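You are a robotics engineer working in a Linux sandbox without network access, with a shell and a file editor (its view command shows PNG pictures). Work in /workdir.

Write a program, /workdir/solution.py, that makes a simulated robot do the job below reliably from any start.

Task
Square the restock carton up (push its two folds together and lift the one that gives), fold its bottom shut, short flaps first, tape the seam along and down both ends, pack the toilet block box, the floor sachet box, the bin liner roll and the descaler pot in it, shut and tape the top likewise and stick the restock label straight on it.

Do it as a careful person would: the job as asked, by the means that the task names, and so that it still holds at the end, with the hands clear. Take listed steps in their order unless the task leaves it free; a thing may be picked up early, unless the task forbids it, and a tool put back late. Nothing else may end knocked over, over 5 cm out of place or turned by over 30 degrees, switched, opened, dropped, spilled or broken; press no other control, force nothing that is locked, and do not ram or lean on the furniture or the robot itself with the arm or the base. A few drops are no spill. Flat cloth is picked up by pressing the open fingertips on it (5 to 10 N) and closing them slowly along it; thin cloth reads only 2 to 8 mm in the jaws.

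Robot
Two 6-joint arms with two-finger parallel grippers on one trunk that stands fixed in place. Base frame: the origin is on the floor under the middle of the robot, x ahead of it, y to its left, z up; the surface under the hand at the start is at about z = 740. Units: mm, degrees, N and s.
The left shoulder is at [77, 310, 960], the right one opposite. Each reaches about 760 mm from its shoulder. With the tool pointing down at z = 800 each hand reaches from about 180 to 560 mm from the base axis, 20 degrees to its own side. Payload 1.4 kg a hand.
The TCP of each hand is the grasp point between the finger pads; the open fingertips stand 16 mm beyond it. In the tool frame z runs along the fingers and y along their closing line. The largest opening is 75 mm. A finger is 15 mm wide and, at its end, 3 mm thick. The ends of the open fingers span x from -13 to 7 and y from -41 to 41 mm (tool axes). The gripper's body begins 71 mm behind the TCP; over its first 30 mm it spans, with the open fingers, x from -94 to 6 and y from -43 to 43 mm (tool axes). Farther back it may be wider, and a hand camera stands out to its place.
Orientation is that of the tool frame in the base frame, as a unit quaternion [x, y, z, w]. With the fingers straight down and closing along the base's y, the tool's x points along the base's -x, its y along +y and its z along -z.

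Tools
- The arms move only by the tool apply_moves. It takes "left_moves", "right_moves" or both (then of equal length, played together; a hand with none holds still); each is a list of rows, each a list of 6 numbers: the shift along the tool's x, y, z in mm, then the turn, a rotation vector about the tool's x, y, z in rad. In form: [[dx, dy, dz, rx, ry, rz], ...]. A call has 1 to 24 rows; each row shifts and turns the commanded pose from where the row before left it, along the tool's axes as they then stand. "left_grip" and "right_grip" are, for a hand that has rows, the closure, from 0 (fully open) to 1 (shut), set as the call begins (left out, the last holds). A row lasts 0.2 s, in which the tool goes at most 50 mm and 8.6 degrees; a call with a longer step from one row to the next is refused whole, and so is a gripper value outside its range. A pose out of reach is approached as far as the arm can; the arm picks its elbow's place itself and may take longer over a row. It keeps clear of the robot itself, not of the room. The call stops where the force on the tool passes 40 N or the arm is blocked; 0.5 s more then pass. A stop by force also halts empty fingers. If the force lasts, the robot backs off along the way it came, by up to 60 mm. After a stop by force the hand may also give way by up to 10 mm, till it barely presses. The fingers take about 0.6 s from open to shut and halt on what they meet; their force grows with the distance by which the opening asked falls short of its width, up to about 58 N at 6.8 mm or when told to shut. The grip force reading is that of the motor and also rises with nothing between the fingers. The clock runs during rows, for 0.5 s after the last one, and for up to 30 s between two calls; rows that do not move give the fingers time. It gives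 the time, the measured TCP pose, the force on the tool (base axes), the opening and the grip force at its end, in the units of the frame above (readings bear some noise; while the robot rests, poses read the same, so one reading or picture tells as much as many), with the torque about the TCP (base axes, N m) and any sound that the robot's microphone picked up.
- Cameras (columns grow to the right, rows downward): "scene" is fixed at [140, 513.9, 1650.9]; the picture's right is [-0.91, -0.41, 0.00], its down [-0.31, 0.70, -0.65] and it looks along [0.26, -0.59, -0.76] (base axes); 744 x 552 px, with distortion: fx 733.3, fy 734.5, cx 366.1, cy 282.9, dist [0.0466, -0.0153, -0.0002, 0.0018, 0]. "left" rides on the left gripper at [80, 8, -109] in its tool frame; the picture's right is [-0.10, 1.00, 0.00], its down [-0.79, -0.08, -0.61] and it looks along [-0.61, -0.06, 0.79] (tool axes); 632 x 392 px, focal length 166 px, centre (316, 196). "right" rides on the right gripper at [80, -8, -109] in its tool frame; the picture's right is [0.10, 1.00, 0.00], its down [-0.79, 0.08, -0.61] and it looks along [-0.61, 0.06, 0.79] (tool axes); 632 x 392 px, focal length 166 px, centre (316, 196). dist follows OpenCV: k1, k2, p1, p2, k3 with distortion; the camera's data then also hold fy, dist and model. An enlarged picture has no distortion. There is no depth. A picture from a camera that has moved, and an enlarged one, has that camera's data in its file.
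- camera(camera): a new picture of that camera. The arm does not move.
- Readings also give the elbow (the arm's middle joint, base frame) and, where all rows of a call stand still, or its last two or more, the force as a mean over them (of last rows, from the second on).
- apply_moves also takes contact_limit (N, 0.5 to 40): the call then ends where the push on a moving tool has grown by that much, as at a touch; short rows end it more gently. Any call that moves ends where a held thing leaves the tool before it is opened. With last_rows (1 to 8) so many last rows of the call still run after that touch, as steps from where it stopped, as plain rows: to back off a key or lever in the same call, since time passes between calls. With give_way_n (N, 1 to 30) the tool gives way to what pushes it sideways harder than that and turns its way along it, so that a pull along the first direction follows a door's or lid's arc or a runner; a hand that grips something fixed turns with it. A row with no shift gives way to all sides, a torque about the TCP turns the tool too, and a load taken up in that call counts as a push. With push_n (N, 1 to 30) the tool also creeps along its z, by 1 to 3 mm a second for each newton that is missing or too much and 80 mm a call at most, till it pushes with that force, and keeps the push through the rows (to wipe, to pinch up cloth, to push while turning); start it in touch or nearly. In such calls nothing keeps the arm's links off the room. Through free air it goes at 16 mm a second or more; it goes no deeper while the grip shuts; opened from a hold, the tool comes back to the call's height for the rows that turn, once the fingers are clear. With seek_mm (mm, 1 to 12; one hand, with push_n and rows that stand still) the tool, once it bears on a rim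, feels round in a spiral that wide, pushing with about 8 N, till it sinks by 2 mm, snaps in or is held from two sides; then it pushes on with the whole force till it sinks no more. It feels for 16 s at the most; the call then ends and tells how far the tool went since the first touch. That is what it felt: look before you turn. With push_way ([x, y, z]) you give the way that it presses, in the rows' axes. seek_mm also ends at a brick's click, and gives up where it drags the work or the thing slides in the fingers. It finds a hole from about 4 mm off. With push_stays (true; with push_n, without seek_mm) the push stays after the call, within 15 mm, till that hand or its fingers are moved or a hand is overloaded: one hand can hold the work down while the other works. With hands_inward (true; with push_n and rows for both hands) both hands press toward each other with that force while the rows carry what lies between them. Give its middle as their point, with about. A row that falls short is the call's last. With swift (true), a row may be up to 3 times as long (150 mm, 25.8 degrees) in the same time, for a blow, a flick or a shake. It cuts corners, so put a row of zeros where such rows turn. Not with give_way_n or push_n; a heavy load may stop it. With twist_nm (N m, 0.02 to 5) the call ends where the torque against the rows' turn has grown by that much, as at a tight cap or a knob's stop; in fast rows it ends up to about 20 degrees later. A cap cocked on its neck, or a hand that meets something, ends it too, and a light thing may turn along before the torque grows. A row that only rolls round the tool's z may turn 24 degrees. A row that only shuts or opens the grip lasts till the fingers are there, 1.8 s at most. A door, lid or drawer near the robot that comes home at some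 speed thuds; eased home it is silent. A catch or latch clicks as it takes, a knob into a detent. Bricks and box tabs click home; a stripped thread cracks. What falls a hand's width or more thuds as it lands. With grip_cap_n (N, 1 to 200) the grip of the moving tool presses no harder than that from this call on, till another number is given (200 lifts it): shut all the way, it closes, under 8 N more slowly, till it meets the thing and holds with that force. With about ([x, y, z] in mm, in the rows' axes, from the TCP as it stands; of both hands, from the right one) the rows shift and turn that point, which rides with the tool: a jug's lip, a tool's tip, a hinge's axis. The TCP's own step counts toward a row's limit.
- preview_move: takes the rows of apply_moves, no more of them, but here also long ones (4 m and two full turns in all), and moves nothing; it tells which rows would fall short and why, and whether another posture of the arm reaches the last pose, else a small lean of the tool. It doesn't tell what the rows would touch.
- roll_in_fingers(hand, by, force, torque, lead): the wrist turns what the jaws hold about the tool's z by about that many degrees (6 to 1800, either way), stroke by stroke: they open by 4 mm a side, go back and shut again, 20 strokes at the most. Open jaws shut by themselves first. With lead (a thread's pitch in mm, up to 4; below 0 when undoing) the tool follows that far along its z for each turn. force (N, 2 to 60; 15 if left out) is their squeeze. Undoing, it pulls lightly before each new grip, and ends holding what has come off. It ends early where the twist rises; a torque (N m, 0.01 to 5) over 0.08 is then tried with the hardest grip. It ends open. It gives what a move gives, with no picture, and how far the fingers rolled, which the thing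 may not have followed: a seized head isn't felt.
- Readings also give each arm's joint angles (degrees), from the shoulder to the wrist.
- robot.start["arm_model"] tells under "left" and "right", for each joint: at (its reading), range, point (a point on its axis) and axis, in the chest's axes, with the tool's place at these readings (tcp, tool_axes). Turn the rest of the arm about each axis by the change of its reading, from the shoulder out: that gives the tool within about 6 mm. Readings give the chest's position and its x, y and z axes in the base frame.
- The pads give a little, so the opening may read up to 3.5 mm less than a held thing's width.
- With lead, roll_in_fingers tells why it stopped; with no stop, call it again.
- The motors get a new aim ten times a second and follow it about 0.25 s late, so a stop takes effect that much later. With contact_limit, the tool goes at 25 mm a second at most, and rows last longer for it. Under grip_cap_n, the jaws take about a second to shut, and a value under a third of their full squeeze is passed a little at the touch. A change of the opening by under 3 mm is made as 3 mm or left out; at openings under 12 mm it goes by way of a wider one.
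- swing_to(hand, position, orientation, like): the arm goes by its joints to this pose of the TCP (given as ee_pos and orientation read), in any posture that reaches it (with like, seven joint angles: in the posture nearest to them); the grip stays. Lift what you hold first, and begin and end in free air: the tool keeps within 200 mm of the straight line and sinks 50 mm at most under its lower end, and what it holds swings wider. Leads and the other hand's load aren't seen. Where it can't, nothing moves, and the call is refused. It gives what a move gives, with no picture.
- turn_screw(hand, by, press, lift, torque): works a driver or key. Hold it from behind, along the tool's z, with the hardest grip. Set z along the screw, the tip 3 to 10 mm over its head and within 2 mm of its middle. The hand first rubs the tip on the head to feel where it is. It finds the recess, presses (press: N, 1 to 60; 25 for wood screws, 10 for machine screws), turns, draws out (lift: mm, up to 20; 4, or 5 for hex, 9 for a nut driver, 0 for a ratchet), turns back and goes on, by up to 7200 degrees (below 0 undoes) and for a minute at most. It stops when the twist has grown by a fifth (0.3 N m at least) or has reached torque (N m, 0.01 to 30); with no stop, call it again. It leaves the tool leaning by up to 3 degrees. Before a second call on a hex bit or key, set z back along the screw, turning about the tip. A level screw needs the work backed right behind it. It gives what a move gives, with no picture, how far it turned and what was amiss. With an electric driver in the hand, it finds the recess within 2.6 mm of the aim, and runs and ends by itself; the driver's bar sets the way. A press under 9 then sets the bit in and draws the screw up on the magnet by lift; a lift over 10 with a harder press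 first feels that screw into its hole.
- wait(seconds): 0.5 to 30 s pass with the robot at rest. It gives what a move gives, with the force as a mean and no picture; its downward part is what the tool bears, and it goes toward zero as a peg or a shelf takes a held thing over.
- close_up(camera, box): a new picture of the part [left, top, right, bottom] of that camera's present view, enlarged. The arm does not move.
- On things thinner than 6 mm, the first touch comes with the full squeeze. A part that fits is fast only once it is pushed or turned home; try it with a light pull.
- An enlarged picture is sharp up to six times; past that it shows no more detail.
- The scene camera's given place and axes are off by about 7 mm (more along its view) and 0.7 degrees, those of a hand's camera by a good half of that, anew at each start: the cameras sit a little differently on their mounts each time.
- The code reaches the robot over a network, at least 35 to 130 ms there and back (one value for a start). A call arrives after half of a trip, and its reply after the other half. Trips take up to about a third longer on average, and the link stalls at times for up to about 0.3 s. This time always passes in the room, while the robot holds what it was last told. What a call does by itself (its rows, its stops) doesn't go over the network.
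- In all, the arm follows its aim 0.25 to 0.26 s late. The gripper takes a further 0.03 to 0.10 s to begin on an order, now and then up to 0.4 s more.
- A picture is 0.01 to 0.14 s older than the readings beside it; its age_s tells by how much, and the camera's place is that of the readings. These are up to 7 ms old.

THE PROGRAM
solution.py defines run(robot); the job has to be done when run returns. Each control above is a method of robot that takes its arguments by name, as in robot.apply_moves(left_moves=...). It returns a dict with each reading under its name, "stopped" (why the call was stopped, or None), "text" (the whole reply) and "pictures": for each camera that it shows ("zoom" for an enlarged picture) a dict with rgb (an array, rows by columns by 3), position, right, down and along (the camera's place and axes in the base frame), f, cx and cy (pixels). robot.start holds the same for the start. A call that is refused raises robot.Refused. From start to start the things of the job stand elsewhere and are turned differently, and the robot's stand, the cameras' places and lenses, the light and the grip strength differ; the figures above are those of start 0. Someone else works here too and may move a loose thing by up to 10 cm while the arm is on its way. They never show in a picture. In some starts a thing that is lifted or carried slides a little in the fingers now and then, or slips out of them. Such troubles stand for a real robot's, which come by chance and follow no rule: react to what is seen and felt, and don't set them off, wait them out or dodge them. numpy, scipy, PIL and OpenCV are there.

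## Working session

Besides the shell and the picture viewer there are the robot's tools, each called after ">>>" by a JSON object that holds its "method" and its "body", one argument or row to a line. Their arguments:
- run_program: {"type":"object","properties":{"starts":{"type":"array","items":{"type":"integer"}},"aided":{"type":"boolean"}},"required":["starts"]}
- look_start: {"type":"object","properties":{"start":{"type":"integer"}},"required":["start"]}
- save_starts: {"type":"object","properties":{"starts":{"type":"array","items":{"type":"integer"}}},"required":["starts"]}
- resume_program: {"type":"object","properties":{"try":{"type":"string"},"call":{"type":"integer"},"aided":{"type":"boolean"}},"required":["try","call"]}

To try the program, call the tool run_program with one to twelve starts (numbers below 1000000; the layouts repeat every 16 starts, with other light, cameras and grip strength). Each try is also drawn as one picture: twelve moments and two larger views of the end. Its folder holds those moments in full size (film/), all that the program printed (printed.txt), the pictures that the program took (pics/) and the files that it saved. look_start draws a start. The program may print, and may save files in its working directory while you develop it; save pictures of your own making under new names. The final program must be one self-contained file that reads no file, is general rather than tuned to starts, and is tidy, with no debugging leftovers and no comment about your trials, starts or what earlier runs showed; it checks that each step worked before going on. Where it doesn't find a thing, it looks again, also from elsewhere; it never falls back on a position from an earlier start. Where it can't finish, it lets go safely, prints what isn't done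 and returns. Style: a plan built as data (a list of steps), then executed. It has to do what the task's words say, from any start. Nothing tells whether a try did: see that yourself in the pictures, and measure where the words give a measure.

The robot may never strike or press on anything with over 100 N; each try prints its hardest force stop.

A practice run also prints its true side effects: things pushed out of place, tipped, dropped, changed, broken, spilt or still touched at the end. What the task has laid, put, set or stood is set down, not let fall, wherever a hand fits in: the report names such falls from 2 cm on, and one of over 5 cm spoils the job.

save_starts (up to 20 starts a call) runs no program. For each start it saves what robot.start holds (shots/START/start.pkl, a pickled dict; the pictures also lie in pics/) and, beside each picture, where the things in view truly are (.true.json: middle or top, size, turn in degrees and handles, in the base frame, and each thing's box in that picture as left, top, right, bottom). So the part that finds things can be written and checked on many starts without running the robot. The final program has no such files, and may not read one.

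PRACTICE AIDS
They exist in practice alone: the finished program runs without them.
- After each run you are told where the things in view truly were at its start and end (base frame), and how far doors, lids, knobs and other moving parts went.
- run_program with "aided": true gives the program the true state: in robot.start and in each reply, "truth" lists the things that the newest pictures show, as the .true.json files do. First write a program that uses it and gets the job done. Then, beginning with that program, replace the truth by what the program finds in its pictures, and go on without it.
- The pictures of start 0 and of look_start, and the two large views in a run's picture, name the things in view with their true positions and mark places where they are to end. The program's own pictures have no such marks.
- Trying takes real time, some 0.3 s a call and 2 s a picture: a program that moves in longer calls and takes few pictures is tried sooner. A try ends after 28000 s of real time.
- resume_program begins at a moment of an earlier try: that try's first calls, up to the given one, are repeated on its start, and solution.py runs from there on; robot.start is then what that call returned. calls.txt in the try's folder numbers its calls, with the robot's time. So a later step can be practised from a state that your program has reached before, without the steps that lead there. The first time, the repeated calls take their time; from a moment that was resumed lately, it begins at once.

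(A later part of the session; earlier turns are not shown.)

```bash
cd /workdir && ls && wc -l core.py sight.py carton.py scene.py job.py devjob.py && cat core.py
```

```text
__pycache__
align.py
all.sh
b1.py
b2.py
b3.py
ba.py
c1.py
c2.py
c3.py
c4.py
carton.py
carton_v3.py
carton_v4.py
carton_v5.py
carton_v6.py
carve.py
chk.py
core.py
core_v1.py
core_v2.py
core_v3.py
core_v5.py
core_v6.py
d1.py
d10.py
d11.py
d12.py
d13.py
d14.py
d2.py
d3.py
d4.py
d5.py
d6.py
d7.py
d8.py
d9.py
dev.py
devjob.py
dry.py
dry0.py
e1.py
e2.py
e3.py
e4.py
e5.py
ed.py
fit1.py
fit2.py
g1.py
g10.py
g11.py
g12.py
g13.py
g14.py
g15.py
g2.py
g3.py
g4.py
g5.py
g6.py
g7.py
g8.py
g9.py
g_a.txt
g_b.txt
gall.sh
geo.py
ghost.py
job.py
job_old.py
job_v1.py
job_v2.py
job_v3.py
job_v4.py
job_v5.py
job_v6.py
job_v6b.py
job_v7.py
job_v8.py
kin.py
last.sh
lay.py
m1.py
m2.py
m3.py
m4.py
m5.py
ov.py
ov2.py
p1.py
p2.py
p3.py
p4.py
p5.py
p6.py
p7.py
p8.py
p9.py
pba.py
pic.py
pics
q1.py
q2.py
runs
s1.py
s2.py
s3.py
scene.py
scene_v1.py
scene_v2.py
scene_v3.py
scene_v4.py
scene_v4b.py
scene_v5.py
scene_v6.py
sfm.py
shots
sight.py
sight_v1.py
sight_v4.py
sol_dev.py
sol_full.py
solution.py
start0
sv
t1.py
t2.py
t3.py
t4.py
t5.py
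t6.py
t7.py
t8.py
tr.sh
v
vis.py
   424 core.py
   396 sight.py
   179 carton.py
   551 scene.py
   819 job.py
   113 devjob.py
  2482 total
import cv2
import numpy as np
from scipy import ndimage, optimize, sparse, spatial
from scipy.spatial.transform import Rotation

UP = np.array([0.0, 0.0, 1.0])
NONE = np.zeros(3)
TABLE = 740.0
RANDOM = np.random.default_rng(0)


class Failed(Exception):
    """A step did not work."""


# ---------------------------------------------------------------- geometry

def unit(v):
    v = np.asarray(v, float)
    return v / np.linalg.norm(v, axis=-1, keepdims=True)


def cos(deg):
    return np.cos(np.radians(deg))


def sin(deg):
    return np.sin(np.radians(deg))


def wrap(deg, period=360):
    return (deg + period / 2) % period - period / 2


def level(heading):
    """Horizontal unit vector(s) with this heading."""
    return np.stack([cos(heading), sin(heading), 0.0 * np.asarray(heading)], -1)


def heading(v):
    return np.degrees(np.arctan2(v[..., 1], v[..., 0]))


def spin(axis, deg):
    """Rotation matrices about an axis."""
    vectors = unit(axis) * np.radians(deg)[..., None]
    return Rotation.from_rotvec(vectors.reshape(-1, 3)).as_matrix().reshape(vectors.shape + (3,))


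def axes(z, x):
    """Rotation whose z is given and whose x is as near as can be to the one given."""
    z, x = np.broadcast_arrays(unit(z), x)
    y = unit(np.cross(z, x))
    return np.stack([np.cross(y, z), y, z], -1)


def leaning(head, tilt, roll):
    """Fingers down, then leaning by `tilt` toward the heading `head`, rolled about their own line."""
    return spin(UP, head) @ spin([0, -1, 0], tilt) @ np.diag([-1.0, 1, -1]) @ spin(UP, roll)


def grid(*values):
    return [v.ravel() for v in np.meshgrid(*values, indexing='ij')]


def pose(point, R=np.eye(3), at=NONE):
    """Pose(s) with orientation R that put the local point `at` on `point`."""
    origin = point - (R @ np.asarray(at, float)[..., None])[..., 0]
    T = np.zeros(origin.shape[:-1] + (4, 4))
    T[..., :3, :3], T[..., :3, 3], T[..., 3, 3] = R, origin, 1
    return T


def place(T, points):
    return np.asarray(points, float) @ np.swapaxes(T[..., :3, :3], -1, -2) + (
        T[..., :3, 3] if np.ndim(points) == 1 else T[..., None, :3, 3])


def shifted(T, by):
    return pose(T[..., :3, 3] + by, T[..., :3, :3])


def step(A, B):
    """Shift and rotation vector that lead from pose A to pose B, in A's axes."""
    D = np.linalg.inv(A) @ B
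    return np.r_[D[:3, 3], Rotation.from_matrix(D[:3, :3]).as_rotvec()]


def motion(steps):
    """Pose(s) for a shift and a rotation vector."""
    return pose(steps[..., :3], Rotation.from_rotvec(steps[..., 3:]).as_matrix())


def between(A, B, t):
    return A @ motion(step(A, B) * t)


def pieces(A, B, mm, deg):
    """How many steps of this length and angle it takes from A to B."""
    s = step(A, B)
    return int(np.ceil(max(np.linalg.norm(s[:3]) / mm, np.degrees(np.linalg.norm(s[3:])) / deg, 1)))


def block(T, size, centre=NONE):
    """An obstacle: a box of this size about a point of the frame T."""
    return place(T, centre), T[:3, :3], np.asarray(size) / 2


def clearance(centres, radii, obstacles):
    """Smallest gap between spheres and obstacles, which are blocks or (centres, radii) of spheres."""
    c = centres.astype(np.float32)
    gap = np.full(c.shape[:-1], 999, np.float32)
    for obstacle in obstacles:
        parts = [np.asarray(part, np.float32) for part in obstacle]
        if len(parts) == 3:
            d = np.abs((c - parts[0]) @ parts[1]) - parts[2]
            out = np.maximum(d, 0)
            deep = np.maximum(np.maximum(d[..., 0], d[..., 1]), d[..., 2])
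            gap = np.minimum(gap, np.sqrt(np.einsum('...i,...i', out, out)) + np.minimum(deep, 0))
        else:
            d = (c * c).sum(-1)[..., None] - 2 * c @ parts[0].T + (parts[0] ** 2).sum(-1)
            gap = np.minimum(gap, (np.sqrt(np.maximum(d, 0)) - parts[1]).min(-1))
    return (gap - radii).min(-1)


# ---------------------------------------------------------------- arms

LOW = np.array([-148, -88, 2, -88, 2, -118.0])
HIGH = np.array([173, 118, 175, 88, 178, 118.0])
UPPER, FORE, FORE_BEND, WRIST, HAND, HAND_ASIDE = 264.0, 252.3, 13.76, 73.8, 166.4, 44.2
FRICTION = np.array([0.26, 0.72, 0.5, 0.45, 0.45, 0.35])        # degrees by which a joint trails
STIFFNESS = np.array([80, 80, 80, 11.5, 11.5, 11.0])            # N m per radian
SWEEP = np.array([8, 8, 6, 4, 3, 2.5])                          # mm that a degree sweeps
TIP = np.array([-1.0, 0.0, 13.0])
FINGER = [(-4, 12, 3), (2, 12, 3), (-14, 0, 4), (2, 0, 4), (-23, -10, 5), (2, -10, 5), (-31, -20, 6.5),
          (-14, -20, 6.5), (1, -20, 6.5), (-42, -30, 8.5), (0, -30, 8.5), (-54, -40, 11), (-28, -40, 11),
          (-1, -40, 11), (-80, -60, 16), (-44, -60, 16), (-6, -60, 16)]
TRUNK = [block(pose([0, 0, 895]), (250, 800, 40)), block(pose([-30, 0, 1250]), (120, 140, 700)),
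         block(pose([0, 0, 431]), (336, 880, 862))]
NOTHING = np.zeros((0, 4))


def stances(apart=12):
    """Orientations of a hand, evenly spread from pointing down to a little above level."""
    head, tilt = np.transpose([(head, tilt) for tilt in range(0, 100, apart)
                               for head in np.linspace(0, 360, int(360 / apart * sin(tilt)) + 1, endpoint=False)])
    return (leaning(head, tilt, 0.0)[:, None] @ spin(UP, np.arange(0, 360, apart))).reshape(-1, 3, 3)


STANCES = stances()
TURNS, NEIGHBOURS = spatial.cKDTree(STANCES.reshape(-1, 9)).query(STANCES.reshape(-1, 9), 20)
TURNS = 8 * TURNS ** 2


class Arm:
    """Shape, kinematics and state of one arm. Poses are true ones: the readings, corrected."""

    def __init__(self, name):
        self.name, self.side = name, 1 if name == 'left' else -1
        self.offset, self.base, self.lens = np.zeros(6), np.zeros(3), np.eye(4)
        self.held, self.weight = NOTHING, (0.0, NONE)
        self.point, self.push, self.lead = TIP, NONE, np.zeros(6)
        self.read = self.sent = self.aim = self.width = self.force = self.tint = self.eye = self.focal = None

    def links(self, q, true=True):
        """Shoulder, elbow, wrist joints and tool pose for these joint angles."""
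        out, across = level(-self.side * q[..., 0]), level(90 - self.side * q[..., 0])

        def along(deg):
            return sin(deg)[..., None] * out + cos(deg)[..., None] * UP

        pitch, yaw, roll = q[..., 1:4].sum(-1), self.side * (q[..., 4:5] - 90), -self.side * q[..., 5:6]
        shoulder = np.array([60, 300 * self.side, 960]) + self.base * true + 20 * out
        elbow = shoulder + UPPER * along(q[..., 1])
        knuckle = elbow + FORE * along(q[..., 1] + q[..., 2] - FORE_BEND)
        wrist = knuckle + WRIST * along(pitch)
        z, n = along(pitch) * cos(yaw) + across * sin(yaw), along(pitch - 90)
        x = -n * cos(roll) - np.cross(z, n) * sin(roll)
        return shoulder, elbow, knuckle, wrist, pose(wrist + HAND * z + HAND_ASIDE * x, axes(z, x))

    def tool(self, q, true=True):
        return self.links(q, true)[-1]

    def joints(self, T, true=True):
        """Joint angles for tool poses, and how far inside their ranges they are."""
        x, z = T[..., :3, 0], T[..., :3, 2]
        w = T[..., :3, 3] - HAND * z - HAND_ASIDE * x - [60, 300 * self.side, 960] - self.base * true
        turn = heading(w)
        pitch = np.degrees(np.arctan2((z * level(turn)).sum(-1), z[..., 2]))
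        pitch = wrap(pitch - 110) + 110
        yaw = np.degrees(np.arcsin(np.clip((z * level(turn + 90)).sum(-1), -1, 1)))
        r = np.hypot(w[..., 0], w[..., 1]) - 20 - WRIST * sin(pitch)
        h = w[..., 2] - WRIST * cos(pitch)
        bend = np.degrees(np.arccos(np.clip((r ** 2 + h ** 2 - UPPER ** 2 - FORE ** 2) / (2 * UPPER * FORE), -1, cos(12))))
        lift = np.degrees(np.arctan2(r, h) - np.arctan2(FORE * sin(bend), UPPER + FORE * cos(bend)))
        m = cos(pitch)[..., None] * level(turn) - sin(pitch)[..., None] * UP
        roll = np.degrees(np.arctan2((np.cross(m, x) * z).sum(-1), (m * x).sum(-1)))
        q = np.stack([-self.side * turn, lift, bend + FORE_BEND, pitch - lift - bend - FORE_BEND,
                      90 + self.side * yaw, -self.side * roll], -1)
        room = np.minimum(q - LOW - self.offset.clip(0), HIGH + self.offset.clip(None, 0) - q).min(-1)
        return q, np.minimum(room, bend - 24)

    @property
    def q(self):
        return self.read + self.offset

    @property
    def now(self):
        return self.tool(self.q)

    @property
    def tip(self):
        return place(self.now, TIP)

    @property
    def working(self):
        """Where the tool's working point is."""
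        return place(self.now, self.point)

    def flex(self, q, force, at):
        """Degrees by which the joints give when the tool's point `at` exerts this force."""
        points = place(self.tool(q + np.r_[np.zeros((1, 6)), np.eye(6) * 0.01]), at)
        return np.degrees((points[1:] - points[0]) @ force / np.radians(10) / STIFFNESS)

    def strain(self, q, give):
        """A give of the joints, as a share of the most that is safe from the arm counting as blocked."""
        off = step(self.tool(q), self.tool(q + give))
        return max(np.linalg.norm(off[:3]) / 105, np.linalg.norm(off[3:]) / 0.385)

    def strength(self, T, way):
        """The hardest push from this pose."""
        q = self.joints(T)[0]
        return 20 / self.strain(q, self.flex(q, 20 * way, TIP))

    def hand(self, width=None, bare=0):
        """Spheres (x, y, z, r) that fill the gripper and its load, less `bare` mm of the fingertips."""
        half = (self.width if width is None else width) / 2
        balls = [(x, s * (half + min(r * (0.5 if z > 5 else 0.9), 10)), z, r)
                 for x, z, r in FINGER for s in (1, -1) if z <= 15 - bare]
        balls += [(x, y, -82, 22) for x in (-76, -44, -12) for y in (-22, 22)]
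        balls += [(-44, 0, -112, 31), (-44, 0, -140, 31), (87, 8 * self.side, -123, 21)]
        balls += [(x, 8 * self.side, -127, 9) for x in (10, 35, 58)]
        return np.r_[balls, self.held]

    def spheres(self, q, hand):
        shoulder, elbow, knuckle, wrist, T = self.links(q)
        out = level(-self.side * q[..., 0])
        over_elbow, over_wrist = (sin(pitch) * UP - cos(pitch) * out
                                  for pitch in (q[..., 1:3].sum(-1)[..., None], q[..., 1:4].sum(-1)[..., None]))
        bend, motor = elbow + 60 * over_elbow, wrist + 70 * over_wrist
        limbs = [shoulder + (elbow - shoulder) * t for t in (0.4, 0.7, 1)]
        limbs += [bend + (knuckle - bend) * t for t in (0.1, 0.3, 0.5, 0.75, 1)]
        limbs += [(knuckle + motor) / 2, motor, wrist]
        centres = np.concatenate([np.stack(limbs, -2), place(T, hand[:, :3])], -2)
        return centres, np.r_[45, 45, 50, 48, 42, 40, 38, 42, 40, 40, 38, hand[:, 3]]

    def gap(self, q, hand, obstacles):
        """Smallest gap between the arm and the obstacles, or between its hand and its own upper arm."""
        centres, radii = self.spheres(q, hand)
        upper, outer = unit(centres[..., :1, :] - centres[..., 2:3, :]), centres[..., 11:, :] - centres[..., 2:3, :]
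        outer -= (outer * upper).sum(-1, keepdims=True).clip(0, UPPER) * upper
        return np.minimum(clearance(centres, radii, obstacles), (np.linalg.norm(outer, axis=-1) - 50 - radii[11:]).min(-1))

    def body(self, T=None, width=None, berth=32):
        """The arm as an obstacle, where it is or with its tool at T."""
        centres, radii = self.spheres(self.q if T is None else self.joints(T)[0], self.hand(width))
        more = np.where(radii >= 16, berth, radii)
        more[len(radii) - len(self.held):] = 10
        return centres, radii + more

    def rate(self, tracks, obstacles, hand):
        """Score candidate tracks (N, K, 4, 4) by joint room and by clearance; 0 is just feasible.

        `obstacles` holds one list for each of the K moments."""
        q, room = self.joints(tracks)
        jump = np.abs(np.diff(q, axis=1)).max((1, 2), initial=0)
        room = np.minimum(room.min(1), 70 - jump)
        gap = np.full(len(tracks), 25.0)
        for k in np.argsort(np.abs(np.linspace(-1, 1, tracks.shape[1])))[::-1]:
            alive = (room > 0) & (gap > -10)
            if alive.any():
                gap[alive] = np.minimum(gap[alive], self.gap(q[alive, k], hand, obstacles[k]))
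        return np.minimum(room / 15, np.where(room > 0, gap / 12, -1))

    def stroke(self, points, obstacles, hand, liking=0, tip=TIP):
        """Poses that lead the fingertip through the points, turning the hand as little as room allows."""
        tracks = pose(np.asarray(points)[:, None], STANCES, tip)
        scores = np.array([self.rate(T[:, None], [near], hand) for T, near in zip(tracks, obstacles)])
        costs = np.where(scores > 0, 1 / scores.clip(0.02, 1.5) ** 2, 1e4 - scores) - liking
        total, back = costs[0], []
        for cost in costs[1:]:
            ways = total[NEIGHBOURS] + TURNS
            back.append(NEIGHBOURS[np.arange(len(ways)), ways.argmin(1)])
            total = ways.min(1) + cost
        picks = [total.argmin()]
        for before in back[::-1]:
            picks.insert(0, before[picks[0]])
        moments = np.arange(len(picks))
        return tracks[moments, picks], scores[moments, picks].min()

    def route(self, goal, obstacles, hand, want=25):
        """Tool poses along a free way through joint space, found on a random road map."""
        ends = np.array([self.joints(self.aim)[0], self.joints(goal)[0]])
        tight = self.gap(ends, hand, obstacles) - 3

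        def free(q):
            away = np.linalg.norm((q[:, None] - ends) * SWEEP, axis=-1)
            return self.gap(q, hand, obstacles) >= (tight + away / 12).min(1).clip(None, want)

        def line(a, b, mm):
            return np.linspace(a, b, int(np.linalg.norm((b - a) * SWEEP) / mm) + 2)

        for count, stride in ((0, 1), (200, 3000), (400, 400), (900, 100), (900, 100)):
            about = ends[0] + RANDOM.uniform(-0.5, 1.5, (count, 1)).clip(0, 1) * (ends[1] - ends[0])
            nodes = about + RANDOM.normal(size=(count, 6)) * RANDOM.uniform(15, 190, (count, 1)) / SWEEP
            nodes = nodes.clip(LOW + [8, 8, 35, 10, 14, 10], HIGH - [8, 8, 8, 10, 14, 10])
            nodes = np.r_[ends, nodes[free(nodes) & (np.abs(self.joints(self.tool(nodes))[0] - nodes) < 1).all(1)]]
            cost = spatial.distance.cdist(nodes * SWEEP, nodes * SWEEP)
            cost, tried = 40 + cost + cost ** 2 / stride, set()
            for _ in range(250):
                before = sparse.csgraph.dijkstra(cost, indices=1, return_predecessors=True)[1]
                if before[0] < 0:
                    break
                chain = [0]
                while chain[-1] != 1:
                    chain.append(before[chain[-1]])
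                edges = list(zip(chain, chain[1:]))
                for a, b in set(edges) - tried:
                    cost[a, b] = cost[b, a] = cost[a, b] * free(line(nodes[a], nodes[b], 14)).all()
                tried.update(edges)
                if all(cost[edge] for edge in edges):
                    return self.tool(np.concatenate([line(nodes[a], nodes[b], 30)[1:] for a, b in edges]))
        raise Failed(f'no free way for the {self.name} arm')


class Rig:
    """Moves the soft arms along true poses, leading the joints by their friction and their load."""

    def __init__(self, robot):
        self.robot, self.heard = robot, ''
        self.left, self.right = self.arms = Arm('left'), Arm('right')
        self.take(robot.start)
        for arm in self.arms:
            self.rest(arm)

    def take(self, reply):
        for arm in self.arms:
            if arm.name + '_ee_pos' in reply:
                R = Rotation.from_quat(reply[arm.name + '_orientation']).as_matrix()
                arm.read = arm.joints(pose(reply[arm.name + '_ee_pos'], R), true=False)[0]
                arm.width = reply[arm.name + '_gripper_width']
                arm.force = np.array(reply[arm.name + '_contact_force'])
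        return reply

    def other(self, arm):
        return self.right if arm is self.left else self.left

    @staticmethod
    def rest(arm):
        arm.aim, arm.sent, arm.lead, arm.push = arm.now, arm.tool(arm.read, true=False), np.zeros(6), NONE

    def realign(self, arm):
        """Make the robot's commanded pose the one that the arm is in, whatever a stop has made of it."""
        self.rest(arm)
        turn = Rotation.from_matrix(arm.sent[:3, :3]).as_quat()
        self.take(self.robot.swing_to(hand=arm.name, position=arm.sent[:3, 3].tolist(), orientation=turn.tolist(),
                                      like=np.insert(arm.read, 2, 0).tolist()))

    def move(self, tracks, push=None, width=None, mm=32, deg=6, **options):
        """Lead the arms together through their poses, ramping to the given pushes (N)."""
        push, width, self.heard = push or {}, width or {}, ''
        tracks = {arm: np.r_[[arm.aim], np.reshape(track, (-1, 4, 4))] for arm, track in tracks.items()}
        legs = len(next(iter(tracks.values()))) - 1
        pushes = {arm: np.r_[[arm.push], push[arm]] if np.ndim(push.get(arm)) == 2
                  else np.linspace(arm.push, push.get(arm, arm.push), legs + 1) for arm in tracks}
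        counts = [max(max(pieces(*tracks[arm][k:k + 2], mm, deg), int(np.ptp(pushes[arm][k:k + 2], axis=0).max() / 2))
                      for arm in tracks) for k in range(legs)]
        plans = {arm: self.commands(arm, tracks[arm], pushes[arm], counts) for arm in tracks}
        rows = [{arm: plan[0] for arm, plan in plans.items()}]
        for k in range(1, sum(counts) + 1):
            n = max(pieces(plan[k - 1][0], plan[k][0], 48, 8.3) for plan in plans.values())
            rows += [{arm: (between(plan[k - 1][0], plan[k][0], (i + 1) / n), *plan[k][1:])
                      for arm, plan in plans.items()} for i in range(n)]
        for first in range(0, len(rows) - 1, 24):
            part, call = rows[first:first + 25], dict(options)
            for arm in tracks:
                call[arm.name + '_moves'] = [step(a[arm][0], b[arm][0]).tolist() for a, b in zip(part, part[1:])]
                if arm in width:
                    call[arm.name + '_grip'] = 1 - width[arm] / 75
            reply = self.take(self.robot.apply_moves(**call))
            for arm in tracks:
                arm.sent, arm.aim, arm.lead, arm.push = part[-1][arm]
            self.heard += ' '.join(line for line in reply['text'].splitlines() if 'heard' in line)
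            if reply['stopped'] or 'out of reach' in reply['text']:
                for arm in self.arms if reply['stopped'] else tracks:
                    (self.rest if reply['stopped'] else self.realign)(arm)
                raise Failed(f"the robot stopped: {reply['stopped'] or 'a pose was out of reach'}")

    @staticmethod
    def commands(arm, track, pushes, counts):
        """(pose to send, true aim, friction lead, push) for each row of a track."""
        aims = [between(track[k], track[k + 1], (i + 1) / n) for k, n in enumerate(counts) for i in range(n)]
        forces = np.concatenate([np.linspace(pushes[k], pushes[k + 1], n + 1)[1:] for k, n in enumerate(counts)])
        qs = arm.joints(np.array([arm.aim] + aims))[0]
        reached = arm.tool(qs[1:].clip(LOW + arm.offset, HIGH + arm.offset))
        if np.linalg.norm((reached - aims)[:, :3, 3], axis=1).max() > 35:
            raise Failed(f'a pose is out of reach of the {arm.name} arm')
        plan = [(arm.sent, arm.aim, arm.lead, arm.push)]
        for aim, q, moved, force in zip(aims, qs[1:], np.diff(qs, axis=0), forces):
            lead = np.clip(plan[-1][2] + 2 * moved, -FRICTION, FRICTION)
            give = arm.flex(q, force, arm.point) + arm.flex(q, UP * arm.weight[0], arm.weight[1])
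            order = np.clip(q - arm.offset + lead + give / max(arm.strain(q, give), 1), LOW + 0.3, HIGH - 0.3)
            plan.append((arm.tool(order, true=False), aim, lead, force))
        return plan

    def go(self, arm, track, push=None, width=None, **options):
        self.move({arm: track}, None if push is None else {arm: np.asarray(push, float)},
                  None if width is None else {arm: width}, **options)

    def travel(self, arm, goal, obstacles, width=None):
        """Go to a pose through free air."""
        hand = np.r_[arm.hand(), arm.hand(width)] if width is not None else arm.hand()
        way = arm.route(goal, [*obstacles, *TRUNK, self.other(arm).body(berth=45)], hand)
        self.go(arm, way, push=NONE, width=width, mm=40, deg=7)
```

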